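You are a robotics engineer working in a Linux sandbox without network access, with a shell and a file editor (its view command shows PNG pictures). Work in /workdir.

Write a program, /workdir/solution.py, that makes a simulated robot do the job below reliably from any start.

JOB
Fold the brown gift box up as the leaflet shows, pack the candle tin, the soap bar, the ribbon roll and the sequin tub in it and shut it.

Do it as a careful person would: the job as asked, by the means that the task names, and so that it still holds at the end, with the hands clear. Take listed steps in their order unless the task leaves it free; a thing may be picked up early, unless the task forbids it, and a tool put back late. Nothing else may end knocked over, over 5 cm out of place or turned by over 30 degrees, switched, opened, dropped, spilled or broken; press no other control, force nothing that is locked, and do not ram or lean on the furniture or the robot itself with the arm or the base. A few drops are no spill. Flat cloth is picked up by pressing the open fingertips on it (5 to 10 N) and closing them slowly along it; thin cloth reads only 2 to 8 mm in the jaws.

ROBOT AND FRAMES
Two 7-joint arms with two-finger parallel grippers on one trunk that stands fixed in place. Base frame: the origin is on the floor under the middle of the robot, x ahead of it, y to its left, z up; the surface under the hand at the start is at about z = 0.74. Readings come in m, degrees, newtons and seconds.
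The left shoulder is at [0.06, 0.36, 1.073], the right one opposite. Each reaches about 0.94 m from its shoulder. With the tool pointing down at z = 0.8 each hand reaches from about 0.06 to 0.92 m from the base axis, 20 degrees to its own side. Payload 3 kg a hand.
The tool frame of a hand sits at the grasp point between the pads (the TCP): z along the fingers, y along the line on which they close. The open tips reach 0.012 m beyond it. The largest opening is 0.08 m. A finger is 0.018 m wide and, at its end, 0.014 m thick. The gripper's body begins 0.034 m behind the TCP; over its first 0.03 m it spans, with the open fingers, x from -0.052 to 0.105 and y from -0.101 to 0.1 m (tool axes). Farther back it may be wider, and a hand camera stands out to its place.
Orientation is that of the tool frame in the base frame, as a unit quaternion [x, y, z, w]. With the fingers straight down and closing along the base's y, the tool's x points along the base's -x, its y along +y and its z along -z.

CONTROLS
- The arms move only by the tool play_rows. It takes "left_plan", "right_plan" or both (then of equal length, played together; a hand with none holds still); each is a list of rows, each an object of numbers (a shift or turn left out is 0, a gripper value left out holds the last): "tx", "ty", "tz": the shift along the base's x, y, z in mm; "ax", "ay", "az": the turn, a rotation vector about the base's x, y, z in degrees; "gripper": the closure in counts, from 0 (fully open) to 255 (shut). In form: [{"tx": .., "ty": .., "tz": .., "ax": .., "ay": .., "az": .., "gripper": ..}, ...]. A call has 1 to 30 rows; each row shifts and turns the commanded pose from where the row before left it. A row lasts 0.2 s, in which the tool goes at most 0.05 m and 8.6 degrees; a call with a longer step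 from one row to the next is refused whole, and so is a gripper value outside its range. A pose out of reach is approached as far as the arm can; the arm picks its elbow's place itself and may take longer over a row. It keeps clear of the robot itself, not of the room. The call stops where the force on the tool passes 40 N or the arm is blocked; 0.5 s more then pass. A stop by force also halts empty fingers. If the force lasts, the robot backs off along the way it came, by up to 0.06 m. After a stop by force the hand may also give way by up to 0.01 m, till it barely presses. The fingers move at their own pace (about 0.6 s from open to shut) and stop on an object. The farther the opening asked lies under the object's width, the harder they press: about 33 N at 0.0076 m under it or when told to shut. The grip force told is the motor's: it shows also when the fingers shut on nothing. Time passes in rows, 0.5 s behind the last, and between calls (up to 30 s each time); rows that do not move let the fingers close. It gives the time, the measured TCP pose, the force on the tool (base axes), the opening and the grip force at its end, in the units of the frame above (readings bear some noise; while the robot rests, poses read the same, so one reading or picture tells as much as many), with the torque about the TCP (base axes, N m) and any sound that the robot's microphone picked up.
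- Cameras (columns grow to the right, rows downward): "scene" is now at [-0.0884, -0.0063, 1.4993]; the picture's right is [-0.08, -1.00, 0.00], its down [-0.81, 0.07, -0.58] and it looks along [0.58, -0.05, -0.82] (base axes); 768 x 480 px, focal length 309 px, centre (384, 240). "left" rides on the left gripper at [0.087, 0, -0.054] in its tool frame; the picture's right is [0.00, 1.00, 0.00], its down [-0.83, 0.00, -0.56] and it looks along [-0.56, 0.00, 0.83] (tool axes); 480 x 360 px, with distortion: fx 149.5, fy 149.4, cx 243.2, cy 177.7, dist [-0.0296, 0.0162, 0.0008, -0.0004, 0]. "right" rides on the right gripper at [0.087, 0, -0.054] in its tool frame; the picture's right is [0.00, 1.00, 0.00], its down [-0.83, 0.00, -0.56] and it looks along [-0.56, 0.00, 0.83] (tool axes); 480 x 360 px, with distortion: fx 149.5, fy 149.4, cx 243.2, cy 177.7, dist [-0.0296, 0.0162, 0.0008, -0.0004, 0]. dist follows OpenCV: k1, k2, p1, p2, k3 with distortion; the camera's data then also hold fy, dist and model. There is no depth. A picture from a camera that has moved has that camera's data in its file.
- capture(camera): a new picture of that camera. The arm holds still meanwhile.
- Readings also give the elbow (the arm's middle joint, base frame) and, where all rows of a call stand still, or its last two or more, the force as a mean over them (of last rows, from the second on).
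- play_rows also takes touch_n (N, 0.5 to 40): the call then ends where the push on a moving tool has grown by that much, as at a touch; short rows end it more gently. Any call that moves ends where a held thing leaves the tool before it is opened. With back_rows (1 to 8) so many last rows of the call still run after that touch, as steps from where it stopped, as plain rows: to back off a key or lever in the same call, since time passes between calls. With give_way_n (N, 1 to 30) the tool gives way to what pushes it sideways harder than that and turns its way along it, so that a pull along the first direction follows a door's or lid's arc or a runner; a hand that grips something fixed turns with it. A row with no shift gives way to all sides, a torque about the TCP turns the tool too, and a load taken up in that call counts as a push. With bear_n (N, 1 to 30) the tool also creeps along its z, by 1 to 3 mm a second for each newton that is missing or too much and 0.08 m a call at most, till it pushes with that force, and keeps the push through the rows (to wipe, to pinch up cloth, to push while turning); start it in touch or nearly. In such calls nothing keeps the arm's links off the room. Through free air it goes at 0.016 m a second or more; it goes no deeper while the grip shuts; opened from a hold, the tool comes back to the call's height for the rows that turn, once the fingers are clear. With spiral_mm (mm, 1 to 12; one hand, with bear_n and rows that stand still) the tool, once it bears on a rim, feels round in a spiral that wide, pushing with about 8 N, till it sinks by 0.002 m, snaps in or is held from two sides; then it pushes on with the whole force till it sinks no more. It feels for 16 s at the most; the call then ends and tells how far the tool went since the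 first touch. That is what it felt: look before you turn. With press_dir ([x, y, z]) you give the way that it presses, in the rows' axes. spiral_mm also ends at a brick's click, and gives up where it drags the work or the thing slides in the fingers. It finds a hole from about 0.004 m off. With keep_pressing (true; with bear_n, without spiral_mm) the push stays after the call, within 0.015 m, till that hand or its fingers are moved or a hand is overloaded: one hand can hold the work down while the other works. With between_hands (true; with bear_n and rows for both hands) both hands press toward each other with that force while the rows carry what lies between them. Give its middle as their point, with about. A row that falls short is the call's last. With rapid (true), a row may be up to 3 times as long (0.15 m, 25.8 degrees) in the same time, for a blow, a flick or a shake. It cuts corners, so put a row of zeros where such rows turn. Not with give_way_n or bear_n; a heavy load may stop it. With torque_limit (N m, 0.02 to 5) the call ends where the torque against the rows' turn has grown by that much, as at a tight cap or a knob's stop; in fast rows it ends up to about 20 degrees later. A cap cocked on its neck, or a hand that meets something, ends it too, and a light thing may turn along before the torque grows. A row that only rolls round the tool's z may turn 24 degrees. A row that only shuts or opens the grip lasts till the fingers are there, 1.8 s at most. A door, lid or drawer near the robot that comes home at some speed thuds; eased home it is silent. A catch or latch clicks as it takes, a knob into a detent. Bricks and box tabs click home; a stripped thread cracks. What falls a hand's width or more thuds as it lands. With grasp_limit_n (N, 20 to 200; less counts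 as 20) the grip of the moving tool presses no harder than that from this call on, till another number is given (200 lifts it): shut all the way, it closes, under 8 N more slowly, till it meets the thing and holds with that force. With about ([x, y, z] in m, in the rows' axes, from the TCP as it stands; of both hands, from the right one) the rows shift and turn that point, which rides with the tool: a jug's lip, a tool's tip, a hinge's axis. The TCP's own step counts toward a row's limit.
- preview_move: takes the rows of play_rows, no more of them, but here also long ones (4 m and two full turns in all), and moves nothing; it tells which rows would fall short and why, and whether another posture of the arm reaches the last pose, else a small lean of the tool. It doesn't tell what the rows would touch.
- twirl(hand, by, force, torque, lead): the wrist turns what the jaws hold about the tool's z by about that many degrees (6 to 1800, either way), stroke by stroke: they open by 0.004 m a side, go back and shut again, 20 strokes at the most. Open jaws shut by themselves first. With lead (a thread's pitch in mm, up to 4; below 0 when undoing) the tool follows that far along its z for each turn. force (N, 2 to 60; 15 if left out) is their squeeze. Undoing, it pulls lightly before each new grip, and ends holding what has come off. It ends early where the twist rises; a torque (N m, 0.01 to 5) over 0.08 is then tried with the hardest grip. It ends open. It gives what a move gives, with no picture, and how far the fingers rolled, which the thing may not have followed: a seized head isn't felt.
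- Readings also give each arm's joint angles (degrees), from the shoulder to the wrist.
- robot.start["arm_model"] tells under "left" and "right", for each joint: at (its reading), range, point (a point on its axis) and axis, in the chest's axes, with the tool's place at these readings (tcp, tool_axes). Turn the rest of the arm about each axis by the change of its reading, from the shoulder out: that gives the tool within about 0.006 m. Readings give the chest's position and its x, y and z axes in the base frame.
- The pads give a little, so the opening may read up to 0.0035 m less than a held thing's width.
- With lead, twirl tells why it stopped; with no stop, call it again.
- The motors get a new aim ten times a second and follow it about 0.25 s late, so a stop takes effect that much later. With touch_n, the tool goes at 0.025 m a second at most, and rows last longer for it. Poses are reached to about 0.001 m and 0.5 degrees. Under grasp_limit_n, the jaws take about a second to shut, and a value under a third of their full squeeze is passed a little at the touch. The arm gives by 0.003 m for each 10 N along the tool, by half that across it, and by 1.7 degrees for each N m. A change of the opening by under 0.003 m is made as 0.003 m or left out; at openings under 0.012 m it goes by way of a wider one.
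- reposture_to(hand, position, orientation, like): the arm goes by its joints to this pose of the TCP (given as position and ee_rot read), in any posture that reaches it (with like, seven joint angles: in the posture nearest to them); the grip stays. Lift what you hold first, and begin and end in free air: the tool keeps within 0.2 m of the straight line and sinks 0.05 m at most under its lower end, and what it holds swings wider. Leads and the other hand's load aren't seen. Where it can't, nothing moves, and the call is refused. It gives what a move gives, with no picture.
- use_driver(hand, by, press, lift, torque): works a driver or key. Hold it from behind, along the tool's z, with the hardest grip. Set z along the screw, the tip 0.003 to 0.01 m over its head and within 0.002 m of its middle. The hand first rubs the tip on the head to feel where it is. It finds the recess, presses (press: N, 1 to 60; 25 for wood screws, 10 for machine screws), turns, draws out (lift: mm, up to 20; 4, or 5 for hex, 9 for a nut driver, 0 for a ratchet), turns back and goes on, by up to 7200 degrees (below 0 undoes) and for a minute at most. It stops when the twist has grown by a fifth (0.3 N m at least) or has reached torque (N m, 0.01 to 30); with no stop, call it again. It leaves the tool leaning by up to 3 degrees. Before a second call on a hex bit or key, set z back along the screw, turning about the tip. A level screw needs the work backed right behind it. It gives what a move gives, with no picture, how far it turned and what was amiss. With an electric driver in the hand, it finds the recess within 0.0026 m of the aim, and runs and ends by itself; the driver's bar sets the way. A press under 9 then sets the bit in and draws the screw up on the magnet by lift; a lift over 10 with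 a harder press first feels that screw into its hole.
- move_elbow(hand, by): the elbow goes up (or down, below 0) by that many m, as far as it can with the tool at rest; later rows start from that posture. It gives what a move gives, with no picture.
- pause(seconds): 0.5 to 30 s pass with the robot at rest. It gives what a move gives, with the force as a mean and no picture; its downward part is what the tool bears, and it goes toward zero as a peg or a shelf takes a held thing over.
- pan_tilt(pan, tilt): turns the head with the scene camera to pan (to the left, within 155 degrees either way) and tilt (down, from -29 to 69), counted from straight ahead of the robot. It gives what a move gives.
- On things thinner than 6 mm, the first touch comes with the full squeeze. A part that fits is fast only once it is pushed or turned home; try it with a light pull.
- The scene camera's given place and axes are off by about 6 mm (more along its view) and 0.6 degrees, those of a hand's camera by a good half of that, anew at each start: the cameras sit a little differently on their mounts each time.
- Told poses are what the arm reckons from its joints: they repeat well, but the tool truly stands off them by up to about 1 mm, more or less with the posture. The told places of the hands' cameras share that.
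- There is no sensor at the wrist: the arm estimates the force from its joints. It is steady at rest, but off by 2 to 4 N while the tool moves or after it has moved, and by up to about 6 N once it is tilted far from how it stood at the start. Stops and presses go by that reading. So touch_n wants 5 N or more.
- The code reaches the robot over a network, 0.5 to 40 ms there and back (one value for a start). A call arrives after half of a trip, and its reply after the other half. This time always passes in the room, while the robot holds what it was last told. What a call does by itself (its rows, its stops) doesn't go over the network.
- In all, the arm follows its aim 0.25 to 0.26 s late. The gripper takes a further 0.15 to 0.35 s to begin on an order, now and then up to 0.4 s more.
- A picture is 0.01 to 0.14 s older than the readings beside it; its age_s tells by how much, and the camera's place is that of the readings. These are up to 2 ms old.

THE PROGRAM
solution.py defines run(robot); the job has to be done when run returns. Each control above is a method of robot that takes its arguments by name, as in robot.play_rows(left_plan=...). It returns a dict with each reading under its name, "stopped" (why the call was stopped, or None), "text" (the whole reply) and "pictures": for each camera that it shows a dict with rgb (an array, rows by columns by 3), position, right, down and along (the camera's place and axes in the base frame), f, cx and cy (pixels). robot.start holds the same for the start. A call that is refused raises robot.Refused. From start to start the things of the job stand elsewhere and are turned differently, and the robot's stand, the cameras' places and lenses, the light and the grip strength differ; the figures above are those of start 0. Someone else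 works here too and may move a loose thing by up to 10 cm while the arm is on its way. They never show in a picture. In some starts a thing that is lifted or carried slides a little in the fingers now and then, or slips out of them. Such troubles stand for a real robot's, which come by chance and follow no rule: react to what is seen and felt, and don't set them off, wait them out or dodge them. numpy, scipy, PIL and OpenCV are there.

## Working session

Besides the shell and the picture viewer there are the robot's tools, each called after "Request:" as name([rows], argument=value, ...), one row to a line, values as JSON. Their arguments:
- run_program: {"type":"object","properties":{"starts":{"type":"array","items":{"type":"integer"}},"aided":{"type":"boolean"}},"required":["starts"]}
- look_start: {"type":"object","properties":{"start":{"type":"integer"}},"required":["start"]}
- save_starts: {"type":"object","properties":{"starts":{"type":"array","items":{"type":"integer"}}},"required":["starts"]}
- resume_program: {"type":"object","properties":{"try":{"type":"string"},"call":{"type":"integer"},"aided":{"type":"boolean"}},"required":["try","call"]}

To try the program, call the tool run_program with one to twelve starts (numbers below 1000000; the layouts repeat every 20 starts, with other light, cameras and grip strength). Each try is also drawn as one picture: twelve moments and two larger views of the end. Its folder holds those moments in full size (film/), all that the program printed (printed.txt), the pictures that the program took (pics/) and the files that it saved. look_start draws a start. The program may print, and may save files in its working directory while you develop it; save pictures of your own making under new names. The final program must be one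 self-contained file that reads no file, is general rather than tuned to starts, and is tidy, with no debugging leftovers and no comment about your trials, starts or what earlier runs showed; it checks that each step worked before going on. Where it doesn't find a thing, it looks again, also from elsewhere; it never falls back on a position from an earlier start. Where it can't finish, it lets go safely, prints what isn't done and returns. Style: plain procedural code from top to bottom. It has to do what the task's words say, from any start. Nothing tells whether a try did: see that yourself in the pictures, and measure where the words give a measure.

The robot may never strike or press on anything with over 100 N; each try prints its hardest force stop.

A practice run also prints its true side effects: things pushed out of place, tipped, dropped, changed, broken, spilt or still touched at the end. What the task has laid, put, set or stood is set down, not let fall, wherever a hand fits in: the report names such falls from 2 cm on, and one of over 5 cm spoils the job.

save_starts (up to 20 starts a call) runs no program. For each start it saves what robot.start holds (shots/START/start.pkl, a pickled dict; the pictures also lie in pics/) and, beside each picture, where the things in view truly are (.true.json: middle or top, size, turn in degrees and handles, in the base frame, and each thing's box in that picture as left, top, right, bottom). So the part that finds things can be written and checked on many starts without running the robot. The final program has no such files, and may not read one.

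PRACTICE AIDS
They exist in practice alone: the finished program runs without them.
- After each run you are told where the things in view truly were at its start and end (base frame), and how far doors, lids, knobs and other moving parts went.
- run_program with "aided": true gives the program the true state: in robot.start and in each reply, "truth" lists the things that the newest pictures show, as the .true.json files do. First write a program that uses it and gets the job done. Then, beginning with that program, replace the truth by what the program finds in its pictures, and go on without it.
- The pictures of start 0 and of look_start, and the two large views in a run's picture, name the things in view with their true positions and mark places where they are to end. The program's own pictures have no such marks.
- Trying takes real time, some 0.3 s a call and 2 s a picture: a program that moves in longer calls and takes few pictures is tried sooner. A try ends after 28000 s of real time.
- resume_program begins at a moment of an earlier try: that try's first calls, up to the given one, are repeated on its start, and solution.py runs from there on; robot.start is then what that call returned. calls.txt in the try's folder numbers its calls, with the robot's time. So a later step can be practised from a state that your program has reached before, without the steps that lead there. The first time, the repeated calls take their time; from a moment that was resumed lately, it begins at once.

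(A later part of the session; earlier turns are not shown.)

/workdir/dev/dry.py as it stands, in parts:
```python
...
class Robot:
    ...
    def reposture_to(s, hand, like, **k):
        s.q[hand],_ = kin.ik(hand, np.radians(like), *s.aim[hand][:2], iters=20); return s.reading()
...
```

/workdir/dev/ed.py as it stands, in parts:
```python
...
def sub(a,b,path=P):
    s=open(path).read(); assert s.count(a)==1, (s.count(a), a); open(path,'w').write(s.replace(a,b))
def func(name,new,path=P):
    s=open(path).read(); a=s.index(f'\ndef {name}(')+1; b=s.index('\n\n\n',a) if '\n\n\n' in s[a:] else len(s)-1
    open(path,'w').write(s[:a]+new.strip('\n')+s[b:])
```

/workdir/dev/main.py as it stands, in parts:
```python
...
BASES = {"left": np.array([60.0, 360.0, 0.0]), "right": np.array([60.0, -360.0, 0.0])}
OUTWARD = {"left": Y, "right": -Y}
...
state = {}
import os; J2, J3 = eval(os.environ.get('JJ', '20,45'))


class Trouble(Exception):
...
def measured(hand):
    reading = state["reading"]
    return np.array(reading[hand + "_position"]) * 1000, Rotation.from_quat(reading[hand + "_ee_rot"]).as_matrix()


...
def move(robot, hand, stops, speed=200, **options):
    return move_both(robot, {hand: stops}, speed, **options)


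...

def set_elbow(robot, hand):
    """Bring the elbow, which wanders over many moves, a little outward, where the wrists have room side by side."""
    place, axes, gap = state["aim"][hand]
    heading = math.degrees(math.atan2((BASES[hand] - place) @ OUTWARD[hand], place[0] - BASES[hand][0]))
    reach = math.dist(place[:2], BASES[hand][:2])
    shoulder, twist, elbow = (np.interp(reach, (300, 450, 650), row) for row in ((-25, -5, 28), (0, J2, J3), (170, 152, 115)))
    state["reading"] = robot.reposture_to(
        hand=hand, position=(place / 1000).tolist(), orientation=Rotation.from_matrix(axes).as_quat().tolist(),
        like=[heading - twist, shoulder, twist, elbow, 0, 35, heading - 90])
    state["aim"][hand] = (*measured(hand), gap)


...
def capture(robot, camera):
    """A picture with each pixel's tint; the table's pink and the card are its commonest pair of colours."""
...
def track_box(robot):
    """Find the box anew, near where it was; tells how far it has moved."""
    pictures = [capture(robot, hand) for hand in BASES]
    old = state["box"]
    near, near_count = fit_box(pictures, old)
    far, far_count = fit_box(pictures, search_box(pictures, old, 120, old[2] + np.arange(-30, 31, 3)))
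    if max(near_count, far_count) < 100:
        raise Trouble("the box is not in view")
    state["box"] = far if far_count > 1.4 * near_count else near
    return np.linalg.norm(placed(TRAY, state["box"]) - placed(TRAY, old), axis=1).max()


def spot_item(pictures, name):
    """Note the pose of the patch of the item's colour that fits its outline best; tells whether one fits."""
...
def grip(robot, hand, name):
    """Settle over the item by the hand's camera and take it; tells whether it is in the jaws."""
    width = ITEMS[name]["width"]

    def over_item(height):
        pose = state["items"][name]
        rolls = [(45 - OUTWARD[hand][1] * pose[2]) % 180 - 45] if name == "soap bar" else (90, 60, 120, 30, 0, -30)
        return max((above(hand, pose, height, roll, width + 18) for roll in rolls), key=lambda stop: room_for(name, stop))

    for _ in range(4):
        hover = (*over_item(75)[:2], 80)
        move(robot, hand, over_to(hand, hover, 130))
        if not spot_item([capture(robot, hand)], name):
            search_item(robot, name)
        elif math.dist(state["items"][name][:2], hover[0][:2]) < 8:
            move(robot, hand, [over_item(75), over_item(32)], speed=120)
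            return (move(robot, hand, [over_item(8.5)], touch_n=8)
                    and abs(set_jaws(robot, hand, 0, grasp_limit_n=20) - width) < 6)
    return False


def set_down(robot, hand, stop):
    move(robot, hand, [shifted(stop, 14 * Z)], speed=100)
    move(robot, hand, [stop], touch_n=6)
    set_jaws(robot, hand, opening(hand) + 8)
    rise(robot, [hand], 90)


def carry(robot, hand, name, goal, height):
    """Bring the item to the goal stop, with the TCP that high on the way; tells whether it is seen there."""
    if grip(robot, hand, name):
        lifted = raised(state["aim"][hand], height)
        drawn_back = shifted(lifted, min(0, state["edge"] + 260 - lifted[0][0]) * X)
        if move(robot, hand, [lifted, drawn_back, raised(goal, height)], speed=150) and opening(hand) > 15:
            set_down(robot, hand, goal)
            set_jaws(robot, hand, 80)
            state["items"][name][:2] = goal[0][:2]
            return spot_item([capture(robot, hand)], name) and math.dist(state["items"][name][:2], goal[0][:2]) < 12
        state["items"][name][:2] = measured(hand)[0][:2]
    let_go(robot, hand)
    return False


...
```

```bash
cd /workdir && cat dev/dbg.py dev/kin.py dev/dry.py dev/build.py dev/drys.sh dev/last.sh dev/ed.py
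```

```text
import pickle, sys, base64, copy, zlib
np.set_printoptions(suppress=True, precision=1, linewidth=200)
_LOG = open('log.txt', 'w'); _REC = open('rec.pkl', 'wb')
def log(*a):
    _LOG.write(' '.join(str(x) for x in a)+'\n'); _LOG.flush()
SHORT = {'left side':'Ls','right side':'Rs','left front ear':'Lfe','right front ear':'Rfe','left back ear':'Lbe','right back ear':'Rbe','front wall':'fw','wall top':'top','inner wall':'in','back wall':'bw','lid':'lid','lid flap':'flap','left lid wing':'Lw','right lid wing':'Rw'}
D = dict(truth=[], n=0, last={}, fails=0, maxfails=1, until=99, first=0)
def tr():
    return {t['name'].replace('brown gift box', '').strip(): t for t in D['truth']}
def true_pose():
    T = tr()
    M = {'front wall': (0,-91.8), 'back wall': (0,91.4), 'left side': (-96.5,0), 'right side': (96.5,0)}
    flat = lambda *n: all(k in T and abs(T[k]['now'])<3 for k in n)
    if flat('front wall'): M['wall top'] = (0,-144.9)
    if flat('back wall'): M['lid'] = (0,144.4)
    if flat('back wall','lid'): M['lid flap'] = (0,317.2); M['left lid wing'] = (-92,231); M['right lid wing'] = (92,231)
    A = [M[k] for k in M if k in T]; B = [T[k]['pivot'][:2] for k in M if k in T]
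    if '' in T: A.append((0,0)); B.append(T['']['centre'][:2])
    if len(A) < 2: return None
    A = np.array(A)@[1,1j]; B = np.array(B)@[1,1j]*1000
    w = np.sum((B-B.mean())*np.conj(A-A.mean())); w /= abs(w)
    o = B.mean()-w*A.mean()
    return np.array([o.real, o.imag, (np.degrees(np.angle(w))+90)%360-90])
def angles():
    return {SHORT[k]: t['now'] for k, t in tr().items() if 'now' in t}
def fmt(v): return '[' + ' '.join(f'{x:.1f}' for x in v) + ']'
def watch(r, plans):
    W = dict(c=(999,'',''), j=(999,''), e=0)
    q = {h: np.radians(r[h+'_joint angles']) for h in BASES}
    P = {h: list(fk(h, q[h])) for h in plans}
    for i in range(max(map(len, plans.values()))):
        for h, rows in plans.items():
            P[h][0] = P[h][0] + [rows[i][k] for k in ('tx','ty','tz')]
            P[h][1] = Rotation.from_rotvec([rows[i][k] for k in ('ax','ay','az')], degrees=True).as_matrix() @ P[h][1]
            q[h], e = ik(h, q[h], *P[h]); W['e'] = max(W['e'], e)
            m = np.degrees(np.minimum(q[h]-LIM[:,0], LIM[:,1]-q[h]))
            if m.min() < W['j'][0]: W['j'] = (m.min(), h[0]+str(m.argmin()+1))
        W['c'] = min(W['c'], clearance(q['left'], q['right']))
    return (' CLR %.0f %s %s' % W['c'] if W['c'][0] < 25 else '') + (' LIM %.0f %s' % W['j'] if W['j'][0] < 8 else '') + (' IKERR %.0f' % W['e'] if W['e'] > 2 else '')
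def where():
    f = sys._getframe(2); names = []
    while f and f.f_code.co_name not in ('attempt', 'run', 'logged'):
        if f.f_code.co_name not in ('move', 'move_both', '<listcomp>', 'call'): names.append(f.f_code.co_name)
        f = f.f_back
    return '/'.join(names[::-1][-2:])
class Proxy:
    def __init__(s, robot): s.robot = robot; s.Refused = robot.Refused; s.start = robot.start
    def __getattr__(s, name):
        def call(**k):
            plans = {h: k[h+'_plan'] for h in BASES if h+'_plan' in k}
            w = watch(state['reading'], plans) if plans else ''
            try: r = getattr(s.robot, name)(**k)
            except s.Refused as e:
                log('  !! REFUSED', name, e); raise
            D['n'] += 1
            if 'truth' in r: D['truth'] = (D['truth'] if name == 'capture' and D.get('prev') == 'capture' else []) + r['truth']
            D['prev'] = name
            if name == 'capture':
                pickle.dump(dict(n=D['n'], kind='capture', camera=k['camera'], truth=r.get('truth'), where=where(), state={a: b for a, b in state.items() if a in ('pink','mount','box','edge','bodies','items')}), _REC); _REC.flush()
                return r
            line = f"{D['n']} {where()} t={r['time']:.0f}"
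            o, F = frame_of(state.get('box', (0,0,0)))
            for h in plans:
                line += f" {h[0]} {fmt(F.T@(1000*np.array(r[h+'_position'])-o))} F{fmt(F.T@r[h+'_force'])} w={r[h+'_gripper_width']*1000:.1f}"
            if 'hand' in k: line += f" {k['hand']} {fmt(state['reading'][k['hand']+'_joint angles'])} -> {fmt(r[k['hand']+'_joint angles'])} {fmt(1000*np.array(r[k['hand']+'_position'])-state['aim'][k['hand']][0])}"
            for a, v in sorted(angles().items()):
                if abs(v-D['last'].get(a, 0)) > 1.4: line += f' {a}={v:.0f}'; D['last'][a] = v
            tp = true_pose()
            if tp is not None and 'box' in state and np.any(abs(tp-D['last'].get('pose', 0)) > (2,2,1)):
                line += f" box{fmt(tp-state['box'])}"; D['last']['pose'] = tp
            if tr().get('', {}).get('tilt', 0) > 1: line += f" tilt={tr()['']['tilt']}"
            for n in ITEMS:
                if n in tr():
                    c = np.array(tr()[n]['centre'])*1000
                    if np.linalg.norm(c-D['last'].get(n, c)) > 2: line += f" {n[:4]}{fmt(F.T@(c-o))}/{tr()[n]['tilt']}"
                    D['last'][n] = c
            log(line + w)
            extra = [l for l in r['text'].split('\n') if not l.startswith(('time','left_','right_','chest','head','left joints','right joints','taken','stops so far'))]
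            if extra: log('  !!', extra)
            return r
        return call
_track, _spot, _attempt, _run = track_box, spot_item, attempt, run
def track_box(robot):
    d = _track(robot); tp = true_pose()
    log(f"  track moved {d:.1f} pose {fmt(state['box'])}" + (f" err {fmt(state['box']-tp)}" if tp is not None else ''), *[f'{a}={v:.0f}' for a, v in sorted(angles().items()) if abs(v) > 2.5 and abs(v-90) > 1.5])
    return d
def spot_item(pictures, name):
    ok = _spot(pictures, name); s = f'  spot {name} {ok}'
    if ok: s += f" {fmt(state['items'][name])}"
    if ok and name in tr():
        e = state['items'][name] - [*np.array(tr()[name]['centre'][:2])*1000, tr()[name]['yaw']]; e[2] = (e[2]+90)%180-90
        s += f" err {fmt(e[:2+(name=='soap bar')])}"
    log(s); return ok
class Enough(BaseException): pass
def attempt(robot, step, *details):
    k = [i for i, s in enumerate(STEPS) if (s[1].__name__, s[2:]) == (step.__name__, details)][0]
    if k < D['first']: return None
    if k > D['until']: raise Enough
    if k == D['first'] and 'saved' in D:
        state.update(pickle.loads(zlib.decompress(base64.b64decode(D['saved']))))
    pickle.dump(dict(n=D['n'], kind='step', k=k, state=dict(state, reading={a: b for a, b in state['reading'].items() if a not in ('pictures',)})), _REC); _REC.flush()
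    def logged(robot, *details):
        if D['fails'] >= D['maxfails']: raise Enough
        log(f'== {k}', step.__name__, *details)
        try: ok = step(robot, *details) or D.get('dry')
        except (Trouble, robot.Refused) as e:
            log('== TROUBLE', e); D['fails'] += 1; raise
        if not ok: log('== FAILED'); D['fails'] += 1
        return ok
    return _attempt(robot, logged, *details)
def run(robot):
    robot = Proxy(robot); D['truth'] = robot.start.get('truth', [])
    if 'saved' in D: robot.start = pickle.loads(zlib.decompress(base64.b64decode(D['saved'])))['reading']
    try: _run(robot)
    except Enough: pass
    if not D.get('dry'):
        for c in ('left', 'right', 'scene'): robot.capture(camera=c)
    log('== end', angles())
import numpy as np, pickle
from scipy.spatial.transform import Rotation
DH = [(0,333,0),(0,0,-90),(0,316,90),(82.5,0,90),(-82.5,384,-90),(0,0,90),(88,0,90)]
LIM = np.radians([[-164,164],[-99,99],[-164,164],[6,174],[-164,164],[-33,179],[-209,119]])
SG = np.array([1,1,1,-1,1,-1,1]); OFF = np.radians([0,0,0,0,0,180,45])
MIR = np.diag([1.,-1,1])
def frames(q):
    T = np.eye(4); T[:3,3] = (60,-360,740); out = []
    for (a,d,al),t in zip(DH, SG*q+OFF):
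        ca,sa = np.cos(np.radians(al)),np.sin(np.radians(al)); c,s = np.cos(t),np.sin(t)
        T = T@np.array([[c,-s,0,a],[s*ca,c*ca,-sa,-sa*d],[s*sa,c*sa,ca,ca*d],[0,0,0,1]]); out.append(T)
    E = np.eye(4); E[:3,:3] = Rotation.from_euler('z',135,degrees=True).as_matrix(); E[2,3] = 207
    out.append(T@E); return out
def toR(h, p, R):
    return (p, R) if h=='right' else (MIR@p, MIR@R@MIR)
def fk(h, q):
    T = frames(q)[-1]; return toR(h, T[:3,3], T[:3,:3])
def jac(Ts):
    p = Ts[-1][:3,3]
    return np.array([[*np.cross(T[:3,2], p-T[:3,3])/1000, *T[:3,2]] for T in Ts[:7]]).T*SG
def load_rec(path):
    out = []
    with open(path,'rb') as f:
        while True:
            try: out.append(pickle.load(f))
            except Exception: return out
def ik(h, q, p, R, pull=0.0, Q0=np.radians([0,0,0,90,0,73,-45]), iters=6):
    p, R = toR(h, p, R); q = q.copy()
    for i in range(iters):
        Ts = frames(q); J = jac(Ts)
        e = np.r_[(p-Ts[-1][:3,3])/1000, Rotation.from_matrix(R@Ts[-1][:3,:3].T).as_rotvec()]
        if i and np.abs(e).max() < 1e-4: break
        P = J.T@np.linalg.inv(J@J.T+1e-4*np.eye(6))
        dq = P@e
        if i == 0: dq += (np.eye(7)-P@J)@(Q0-q)*pull
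        q = np.clip(q+dq, LIM[:,0], LIM[:,1])
    return q, np.linalg.norm(e[:3])*1000
def seg(a,b,r,n): return [(*(np.array(a)+(np.array(b)-np.array(a))*t), r) for t in np.linspace(0,1,n)]
SPH = {
 2: seg((0,0,-200),(0,0,-60),58,4)+seg((82,0,0),(82,55,0),56,2),
 3: seg((0,0,0),(0,0,55),56,2)+seg((-82,70,0),(-82,120,0),56,2),
 4: seg((0,0,-260),(0,10,-200),55,3)+seg((0,45,-160),(0,88,-70),36,4)+seg((0,85,-30),(0,75,5),45,2),
 5: seg((0,0,5),(45,0,5),48,2)+seg((88,-10,0),(88,40,0),44,3),
 7: seg((0,0,-170),(0,0,-125),44,3)+seg((0,-78,-58),(0,78,-58),23,8)+seg((0,-78,-82),(0,78,-82),24,8)+seg((-34,0,-60),(-34,0,-70),19,2)+seg((50,0,-80),(88,0,-68),18,3)+seg((0,0,0),(0,0,-25),16,2),
}
SPH = {k: np.array(v,float) for k,v in SPH.items()}
def spheres(h, q):
    Ts = frames(q); P = np.vstack([S[:,:3]@Ts[k][:3,:3].T+Ts[k][:3,3] for k,S in SPH.items()])
    return (P if h=='right' else P@MIR)
RAD = np.concatenate([S[:,3] for S in SPH.values()]); NAME = [f'{k+1}.{i}' for k,S in SPH.items() for i in range(len(S))]
def clearance(ql, qr):
    A, B = spheres('left', ql), spheres('right', qr)
    D = np.linalg.norm(A[:,None]-B[None],axis=2)-RAD[:,None]-RAD[None]
    i, j = np.unravel_index(D.argmin(), D.shape)
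    return D[i,j], NAME[i], NAME[j]
import sys, os, json, pickle, numpy as np
sys.path.insert(0,'/workdir/dev')
import kin
from scipy.spatial.transform import Rotation
L = pickle.load(open('/workdir/dev/layouts.pkl','rb'))
EDGE = {0:238,2:338,4:238,6:238,7:538,10:338,14:488,15:342,16:238,17:238}
class Robot:
    class Refused(Exception): pass
    def __init__(s, n):
        s.start = pickle.load(open(f'/workdir/shots/{n}/start.pkl','rb'))
        s.q = {h: np.radians(s.start[h+'_joint angles']) for h in ('left','right')}
        s.aim = {h: [np.array(s.start[h+'_position'])*1000, Rotation.from_quat(s.start[h+'_ee_rot']).as_matrix(), 80] for h in s.q}; s.t = 0
    def reading(s):
        r = dict(stopped=None, text='time click', time=round(s.t,1), pictures={})
        for h in s.q:
            p,R = kin.fk(h,s.q[h])
            r.update({h+'_position':p/1000, h+'_ee_rot':Rotation.from_matrix(R).as_quat(), h+'_force':[0,0,0], h+'_gripper_width':s.aim[h][2]/1000, h+'_joint angles':np.degrees(s.q[h])})
        return r
    def play_rows(s, left_plan=None, right_plan=None, **k):
        for h,plan in (('left',left_plan),('right',right_plan)):
            for row in plan or []:
                a = s.aim[h]; a[0] = a[0]+[row.get(k,0) for k in ('tx','ty','tz')]
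                a[1] = Rotation.from_rotvec([row.get(k,0) for k in ('ax','ay','az')],degrees=True).as_matrix()@a[1]
                a[2] = 80*(1-row['gripper']/255)
                if a[2] == 0:
                    f = sys._getframe()
                    while f:
                        if f.f_code.co_name == 'carry': a[2] = g['ITEMS'][f.f_locals['name']]['width']
                        if f.f_code.co_name == 'raise_back_wall': a[2] = 3
                        if f.f_code.co_name == 'roll_front_wall': a[2] = 9
                        f = f.f_back
                s.q[h],_ = kin.ik(h,s.q[h],a[0],a[1])
        s.t += 0.5+0.2*len(left_plan or right_plan); return s.reading()
    def reposture_to(s, hand, like, **k):
        s.q[hand],_ = kin.ik(hand, np.radians(like), *s.aim[hand][:2], iters=20); return s.reading()
    def capture(s, camera): return s.start
os.makedirs(f'/tmp/dry{os.getpid()}',exist_ok=True); os.chdir(f'/tmp/dry{os.getpid()}')
for n in map(int, sys.argv[1:]):
    g = {}; exec(compile(''.join(open(f'/workdir/dev/{m}.py').read() for m in ('main','kin','dbg')),'solution.py','exec'), g)
    T = L[n]['things']; pose = lambda k: np.array([T[k]['centre'][0]*1000, T[k]['centre'][1]*1000, (T[k]['yaw']+90)%360-90]); st = g['state']
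    def spot(p, name): st['items'].setdefault(name, pose(name)); return True
    real_map = g['map_table']
    def map_table(p, scene):
        real_map([scene], scene); st['edge'] = EDGE.get(n, L[n]['edge'][0])
    cache = {}; cap = g['capture']
    g.update(track_box=lambda r: 0, spot_item=spot, map_table=map_table, search_box=lambda *a: pose('brown gift box'), fit_box=lambda *a: (pose('brown gift box'), 9999), capture=lambda r, c: cache.get(c) or cache.setdefault(c, cap(r, c)), lid_is_shut=lambda *a: True)
    sb = g['stand_by']
    def stand_by(r, *a, **k):
        f = sys._getframe(1)
        if f.f_code.co_name == 'slide_box' and 'poses' in f.f_locals: st['box'] = f.f_locals['goal']
        return sb(r, *a, **k)
    g['stand_by'] = stand_by; g['D']['dry'] = True
    R = Robot(n); g['run'](R)
    print('#### start', n, 'edge', st['edge'], 't', round(R.t), 'calls', g['D']['n']); out = {}
    for l in open('log.txt'):
        if l.startswith('=='): step = l[3:].strip()
        if 'TROUBLE' in l: print(l.strip())
        for w in (' CLR',' LIM',' IKERR'):
            if w in l:
                v = l[l.find(w):].split(); key = (step, w); val = (float(v[1])*(-1 if w==' IKERR' else 1), ' '.join(v[:{' CLR':4,' LIM':3,' IKERR':2}[w]]), ' '.join(l.split()[:2]))
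                out[key] = min(out.get(key, val), val)
    for (step, w), v in out.items(): print('  ', step, '|', v[1], '|', v[2])
    os.system(f'cp log.txt /tmp/drylog{n}.txt')
"""build.py [until=K] [maxfails=N] [resume=TRY:STEP]"""
import sys, pickle, base64, zlib; sys.path.insert(0,'/workdir/dev')
from kin import load_rec
s = ''.join(open(f'/workdir/dev/{n}.py').read() for n in ('main','kin','dbg'))
for a in sys.argv[1:]:
    k, v = a.split('=')
    if k == 'resume':
        t, step = v.split(':'); r = [r for r in load_rec(f'/workdir/runs/{t}/rec.pkl') if r['kind']=='step' and r['k']==int(step)][0]
        s += f"D.update(first={step}, n={r['n']}, saved={base64.b64encode(zlib.compress(pickle.dumps(r['state'])))!r})\n"; print('resume', t, 'call', r['n'])
    else: s += f"D[{k!r}] = {v}\n"
open('/workdir/solution.py','w').write(s)
#!/bin/bash
cd /workdir; a=(); b=(); i=0; for n in "$@"; do if ((i++%2)); then b+=($n); else a+=($n); fi; done
OMP_NUM_THREADS=1 python3 dev/dry.py ${a[@]} > /tmp/d1.txt 2>&1 & OMP_NUM_THREADS=1 python3 dev/dry.py ${b[@]} > /tmp/d2.txt 2>&1; wait; cat /tmp/d1.txt /tmp/d2.txt | grep -v "^The box"
#!/bin/bash
d=$(ls -d /workdir/runs/* | tail -1); echo $d; cat $d/log.txt
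import sys
P='/workdir/dev/main.py'
def sub(a,b,path=P):
    s=open(path).read(); assert s.count(a)==1, (s.count(a), a); open(path,'w').write(s.replace(a,b))
def func(name,new,path=P):
    s=open(path).read(); a=s.index(f'\ndef {name}(')+1; b=s.index('\n\n\n',a) if '\n\n\n' in s[a:] else len(s)-1
    open(path,'w').write(s[:a]+new.strip('\n')+s[b:])
```

```bash
cd /workdir && PYTHONPATH=dev python3 - <<'E'
from ed import *
sub("import os; J2, J3 = eval(os.environ.get('JJ', '20,45'))\n","")
func('set_elbow','''
def set_elbow(robot, hand):
    """Bring the elbow, which wanders over many moves, a little outward, where the wrists have room side by side."""
    place, axes, gap = state["aim"][hand]
    heading = math.degrees(math.atan2((BASES[hand] - place) @ OUTWARD[hand], place[0] - BASES[hand][0]))
    state["reading"] = robot.reposture_to(
        hand=hand, position=(place / 1000).tolist(), orientation=Rotation.from_matrix(axes).as_quat().tolist(),
        like=[heading - 20, 10, 20, 140, -20, 35, -70])
    state["aim"][hand] = (*measured(hand), gap)
''')
E
time dev/drys.sh 0 7 8 10 | grep -v "LIM [3-8] .4"
```

```text
#### start 0 edge 238 t 613 calls 389
   7 fold_side -1 | LIM 0 r1 | 93 crease/pinch
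   7 fold_side -1 | IKERR 178 | 93 crease/pinch
   12 fold_far_wing | CLR -5 5.7 6.4 | 233 crease/lift_edge
   13 fold_flap | CLR 15 5.8 6.4 | 254 hold_box/hold
   14 raise_back_wall | CLR -16 5.7 6.4 | 278 stand_by/rise
   19 shut_lid | LIM 0 l6 | 380 shut_lid
   19 shut_lid | IKERR 76 | 387 stand_by/stand_by
#### start 8 edge 394 t 604 calls 388
   12 fold_far_wing | CLR 12 5.7 6.4 | 232 crease/lift_edge
   14 raise_back_wall | CLR 23 8.18 8.18 | 277 stand_by/rise
#### start 7 edge 538 t 608 calls 388
   12 fold_far_wing | CLR 13 5.7 6.4 | 233 crease/lift_edge
   13 fold_flap | CLR 24 5.8 6.4 | 273 crease/pinch
   14 raise_back_wall | CLR 23 5.8 6.4 | 277 stand_by/rise
#### start 10 edge 338 t 624 calls 399
   12 fold_far_wing | CLR 9 6.4 5.7 | 243 crease/lift_edge
   14 raise_back_wall | CLR 23 8.18 8.18 | 288 stand_by/rise
real	0m10.454s
user	0m19.275s
sys	0m0.294s
```

```bash
cd /workdir && python3 dev/build.py
```

```text
(no output)
```

Request:
run_program(starts=[8], aided=true)

```text
start 8: the program ran to its end; ended at 31 s after 25 calls; force stops 0; side effects: none; picture: runs/042_start8/film.png
truly, at the start (base frame, m): brown gift box middle [0.542, -0.087, 0.741], turned -1.0 degrees; candle tin middle [0.615, -0.406, 0.753], turned -20.0 degrees; brown gift box inside top [0.542, -0.085, 0.743], turned -1.0 degrees; soap bar middle [0.544, -0.508, 0.752], turned -123.0 degrees; ribbon roll middle [0.587, 0.372, 0.75], turned 12.0 degrees; sequin tub middle [0.688, 0.34, 0.752], turned -95.0 degrees; brown gift box lid flap middle [0.548, 0.253, 0.741], turned to 0.0 degrees (shut 90.0, open 0.0); brown gift box lid middle [0.546, 0.144, 0.741], turned to 0.0 degrees (shut 90.0, open 0.0); brown gift box inner wall middle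 [0.54, -0.264, 0.741], turned to -0.0 degrees (shut 90.0, open 0.0); brown gift box left lid wing middle [0.433, 0.15, 0.741], turned to 0.0 degrees (shut 90.0, open 0.0); brown gift box wall top middle [0.54, -0.235, 0.741], turned to -0.0 degrees (shut 90.0, open 0.0); brown gift box front wall middle [0.541, -0.205, 0.741], turned to -0.0 degrees (shut 90.0, open 0.0); brown gift box right lid wing middle [0.659, 0.146, 0.741], turned to 0.0 degrees (shut 90.0, open 0.0); brown gift box back wall middle [0.544, 0.031, 0.741], turned to -0.0 degrees (shut 90.0, open 0.0); brown gift box left front ear middle [0.418, -0.202, 0.741], turned to -0.0 degrees (shut 90.0, open 0.0); brown gift box right front ear middle [0.664, -0.206, 0.741], turned to -0.0 degrees (shut 90.0, open 0.0)
truly, at the end (base frame, m): brown gift box middle [0.542, -0.087, 0.741], turned -1.0 degrees; candle tin middle [0.615, -0.406, 0.753], turned -20.0 degrees; brown gift box inside top [0.542, -0.085, 0.743], turned -1.0 degrees; soap bar middle [0.544, -0.508, 0.752], turned -123.0 degrees; ribbon roll middle [0.6, 0.426, 0.75], turned 15.0 degrees; sequin tub middle [0.688, 0.34, 0.752], turned -95.0 degrees; brown gift box front wall middle [0.541, -0.205, 0.741], turned to -0.0 degrees (shut 90.0, open 0.0); brown gift box wall top middle [0.54, -0.235, 0.741], turned to -0.0 degrees (shut 90.0, open 0.0); brown gift box lid flap middle [0.548, 0.253, 0.741], turned to 0.0 degrees (shut 90.0, open 0.0); brown gift box right side middle [0.666, -0.089, 0.741], turned to 0.0 degrees (shut 90.0, open 0.0); brown gift box inner wall middle [0.54, -0.264, 0.741], turned to -0.0 degrees (shut 90.0, open 0.0); brown gift box left side middle [0.419, -0.085, 0.741], turned to 0.0 degrees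 (shut 90.0, open 0.0); brown gift box right front ear middle [0.664, -0.206, 0.741], turned to -0.0 degrees (shut 90.0, open 0.0); brown gift box left front ear middle [0.418, -0.202, 0.741], turned to -0.0 degrees (shut 90.0, open 0.0); brown gift box back wall middle [0.544, 0.031, 0.741], turned to -0.0 degrees (shut 90.0, open 0.0); brown gift box right back ear middle [0.667, 0.029, 0.741], turned to 0.0 degrees (shut 90.0, open 0.0)
truly, parts that move: brown gift box lid flap turns from 90 (shut) to 0 (open) degrees: 0 at the start, 0 to 0 on the way, 0 at the end; brown gift box lid turns from 90 (shut) to 0 (open) degrees: 0 at the start, 0 to 0 on the way, 0 at the end; brown gift box inner wall turns from 90 (shut) to 0 (open) degrees: -0 at the start, -0 to -0 on the way, -0 at the end; brown gift box left lid wing turns from 90 (shut) to 0 (open) degrees: 0 at the start, 0 to 0 on the way, 0 at the end; brown gift box wall top turns from 90 (shut) to 0 (open) degrees: -0 at the start, -0 to -0 on the way, -0 at the end; brown gift box front wall turns from 90 (shut) to 0 (open) degrees: -0 at the start, -0 to -0 on the way, -0 at the end; brown gift box right lid wing turns from 90 (shut) to 0 (open) degrees: 0 at the start, 0 to 0 on the way, 0 at the end; brown gift box back wall turns from 90 (shut) to 0 (open) degrees: -0 at the start, -0 to -0 on the way, -0 at the end
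```

```bash
cd /workdir && dev/last.sh; cat runs/042_start8/printed.txt; ls runs/042_start8 runs/042_start8/pics
```

```text
/workdir/runs/042_start8
== 0 survey
2 survey/look_down t=3 l [514.7 262.9 287.6] F[0.4 0.2 0.6] w=80.0 r [514.2 -277.2 286.7] F[0.4 -1.4 0.1] w=80.0
6 survey/look_down t=11 l [544.9 156.2 151.9] F[-0.1 0.3 0.4] w=80.0 r [543.9 -164.0 151.4] F[-0.4 -0.9 0.0] w=80.0
9 survey/look_down t=16 l [544.7 127.1 142.7] F[-0.3 -0.9 -1.8] w=80.0 r [544.4 -133.6 142.3] F[-0.2 -1.0 -0.5] w=80.0
  spot candle tin True [615.9 -406.1 64.0] err [0.9 -0.1]
  spot soap bar True [544.5 -508.8 57.2] err [0.5 -0.8 0.2]
  spot ribbon roll True [586.5 372.9 42.9] err [-0.5 0.9]
  spot sequin tub True [689.2 342.1 23.9] err [1.2 2.1]
== 1 put_aside candle tin
== 2 put_aside soap bar
== 3 put_aside ribbon roll
12 carry/grip t=20 l [37.8 459.2 87.6] F[-1.0 1.0 -0.9] w=80.0 box[0.2 -1.1 -0.0]
  spot ribbon roll True [587.9 371.0 89.9] err [0.9 -1.0]
14 carry/grip t=21 l [39.6 457.7 44.6] F[-1.8 0.3 -0.3] w=62.1 ribb[49.7 512.2 10.0]/0
15 carry/grip t=23 l [39.2 457.0 20.5] F[-0.1 1.1 -1.1] w=62.1
16 grip/set_jaws t=26 l [39.3 457.0 20.6] F[-0.4 1.1 -1.1] w=0.0
17 let_go/set_jaws t=27 l [39.3 457.0 20.6] F[-0.1 1.0 -1.2] w=9.9
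18 let_go/rise t=28 l [39.5 457.5 130.4] F[-1.0 2.6 -0.6] w=9.9
== FAILED
19 let_go/set_jaws t=29 l [39.4 457.6 130.4] F[-1.4 1.6 0.4] w=19.8
20 let_go/rise t=30 l [39.4 457.6 130.4] F[-1.4 1.5 0.4] w=19.8
21 let_go/set_jaws t=31 r [3.0 -48.5 142.3] F[-0.8 -1.3 -0.3] w=80.0
22 let_go/rise t=31 r [3.0 -48.5 142.3] F[-1.0 -1.0 -0.2] w=80.0
== end {'fw': -0.0, 'top': -0.0, 'flap': 0.0, 'Rs': 0.0, 'in': -0.0, 'Ls': 0.0, 'Rfe': -0.0, 'Lfe': -0.0, 'bw': -0.0, 'Rbe': 0.0}
runs/042_start8:
calls.txt
film
film.png
log.txt
pics
printed.txt
rec.pkl
solution.py

runs/042_start8/pics:
000_left.json
000_left.png
000_right.json
000_right.png
000_scene.json
000_scene.png
001_scene.json
001_scene.png
003_left.json
003_left.png
004_right.json
004_right.png
005_scene.json
005_scene.png
008_left.json
008_left.png
009_right.json
009_right.png
012_left.json
012_left.png
013_right.json
013_right.png
015_left.json
015_left.png
027_left.json
027_left.png
028_right.json
028_right.png
029_scene.json
029_scene.png
```

```bash
cd /workdir && PYTHONPATH=dev python3 - <<'E'
from ed import *
sub('''            move(robot, hand, [over_item(75), over_item(32)], speed=120)
''','''            move(robot, hand, [over_item(75), over_item(32)], speed=120)
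            _old = state["items"][name].copy(); spot_item([capture(robot, hand)], name); state["items"][name] = _old
''')
sub('''            set_down(robot, hand, goal)
''','''            capture(robot, hand)
            set_down(robot, hand, goal)
''')
E
python3 dev/build.py maxfails=2
```

```text
(no output)
```

Request:
run_program(starts=[8], aided=true)

```text
start 8: the program ran to its end; ended at 226 s after 160 calls; force stops 1, the hardest at 46 N; side effects: none; picture: runs/043_start8/film.png
truly, at the start (base frame, m): brown gift box middle [0.542, -0.087, 0.741], turned -1.0 degrees; candle tin middle [0.615, -0.406, 0.753], turned -20.0 degrees; brown gift box inside top [0.542, -0.085, 0.743], turned -1.0 degrees; soap bar middle [0.544, -0.508, 0.752], turned -123.0 degrees; ribbon roll middle [0.587, 0.372, 0.75], turned 12.0 degrees; sequin tub middle [0.688, 0.34, 0.752], turned -95.0 degrees; brown gift box lid flap middle [0.548, 0.253, 0.741], turned to 0.0 degrees (shut 90.0, open 0.0); brown gift box lid middle [0.546, 0.144, 0.741], turned to 0.0 degrees (shut 90.0, open 0.0); brown gift box inner wall middle [0.54, -0.264, 0.741], turned to -0.0 degrees (shut 90.0, open 0.0); brown gift box left lid wing middle [0.433, 0.15, 0.741], turned to 0.0 degrees (shut 90.0, open 0.0); brown gift box wall top middle [0.54, -0.235, 0.741], turned to -0.0 degrees (shut 90.0, open 0.0); brown gift box front wall middle [0.541, -0.205, 0.741], turned to -0.0 degrees (shut 90.0, open 0.0); brown gift box right lid wing middle [0.659, 0.146, 0.741], turned to 0.0 degrees (shut 90.0, open 0.0); brown gift box back wall middle [0.544, 0.031, 0.741], turned to -0.0 degrees (shut 90.0, open 0.0); brown gift box left front ear middle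 [0.418, -0.202, 0.741], turned to -0.0 degrees (shut 90.0, open 0.0); brown gift box right front ear middle [0.664, -0.206, 0.741], turned to -0.0 degrees (shut 90.0, open 0.0)
truly, at the end (base frame, m): brown gift box middle [0.479, -0.002, 0.742], turned -4.0 degrees; candle tin middle [0.615, -0.406, 0.753], turned -20.0 degrees; brown gift box inside top [0.48, 0.0, 0.744], turned -4.0 degrees; soap bar middle [0.544, -0.508, 0.752], turned -123.0 degrees; ribbon roll middle [0.585, 0.485, 0.75], turned 13.0 degrees; sequin tub middle [0.693, 0.484, 0.752], turned -95.0 degrees; brown gift box right front ear middle [0.556, -0.119, 0.772], turned to 35.2 degrees (shut 90.0, open 0.0); brown gift box back wall middle [0.487, 0.116, 0.742], turned to 0.4 degrees (shut 90.0, open 0.0); brown gift box right back ear middle [0.588, 0.109, 0.767], turned to -0.9 degrees (shut 90.0, open 0.0); brown gift box left back ear middle [0.384, 0.122, 0.767], turned to -4.9 degrees (shut 90.0, open 0.0); brown gift box front wall middle [0.472, -0.12, 0.742], turned to -1.7 degrees (shut 90.0, open 0.0); brown gift box wall top middle [0.47, -0.15, 0.742], turned to 1.0 degrees (shut 90.0, open 0.0); brown gift box inner wall middle [0.468, -0.179, 0.742], turned to 1.0 degrees (shut 90.0, open 0.0); brown gift box lid middle [0.494, 0.229, 0.741], turned to 0.0 degrees (shut 90.0, open 0.0); brown gift box right side middle [0.58, -0.009, 0.768], turned to 80.0 degrees (shut 90.0, open 0.0); brown gift box left side middle [0.379, 0.005, 0.768], turned to 80.2 degrees (shut 90.0, open 0.0)
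truly, parts that move: brown gift box lid flap turns from 90 (shut) to 0 (open) degrees: 0 at the start, 0 to 0 on the way, 0 at the end; brown gift box lid turns from 90 (shut) to 0 (open) degrees: 0 at the start, 0 to 0 on the way, 0 at the end; brown gift box inner wall turns from 90 (shut) to 0 (open) degrees: -0 at the start, -0 to 1 on the way, 1 at the end; brown gift box left lid wing turns from 90 (shut) to 0 (open) degrees: 0 at the start, 0 to 0 on the way, 0 at the end; brown gift box wall top turns from 90 (shut) to 0 (open) degrees: -0 at the start, -0 to 1 on the way, 1 at the end; brown gift box front wall turns from 90 (shut) to 0 (open) degrees: -0 at the start, -1.7 to -0 on the way, -1.7 at the end; brown gift box right lid wing turns from 90 (shut) to 0 (open) degrees: 0 at the start, 0 to 0.2 on the way, 0.2 at the end; brown gift box back wall turns from 90 (shut) to 0 (open) degrees: -0 at the start, -0 to 0.4 on the way, 0.4 at the end
```

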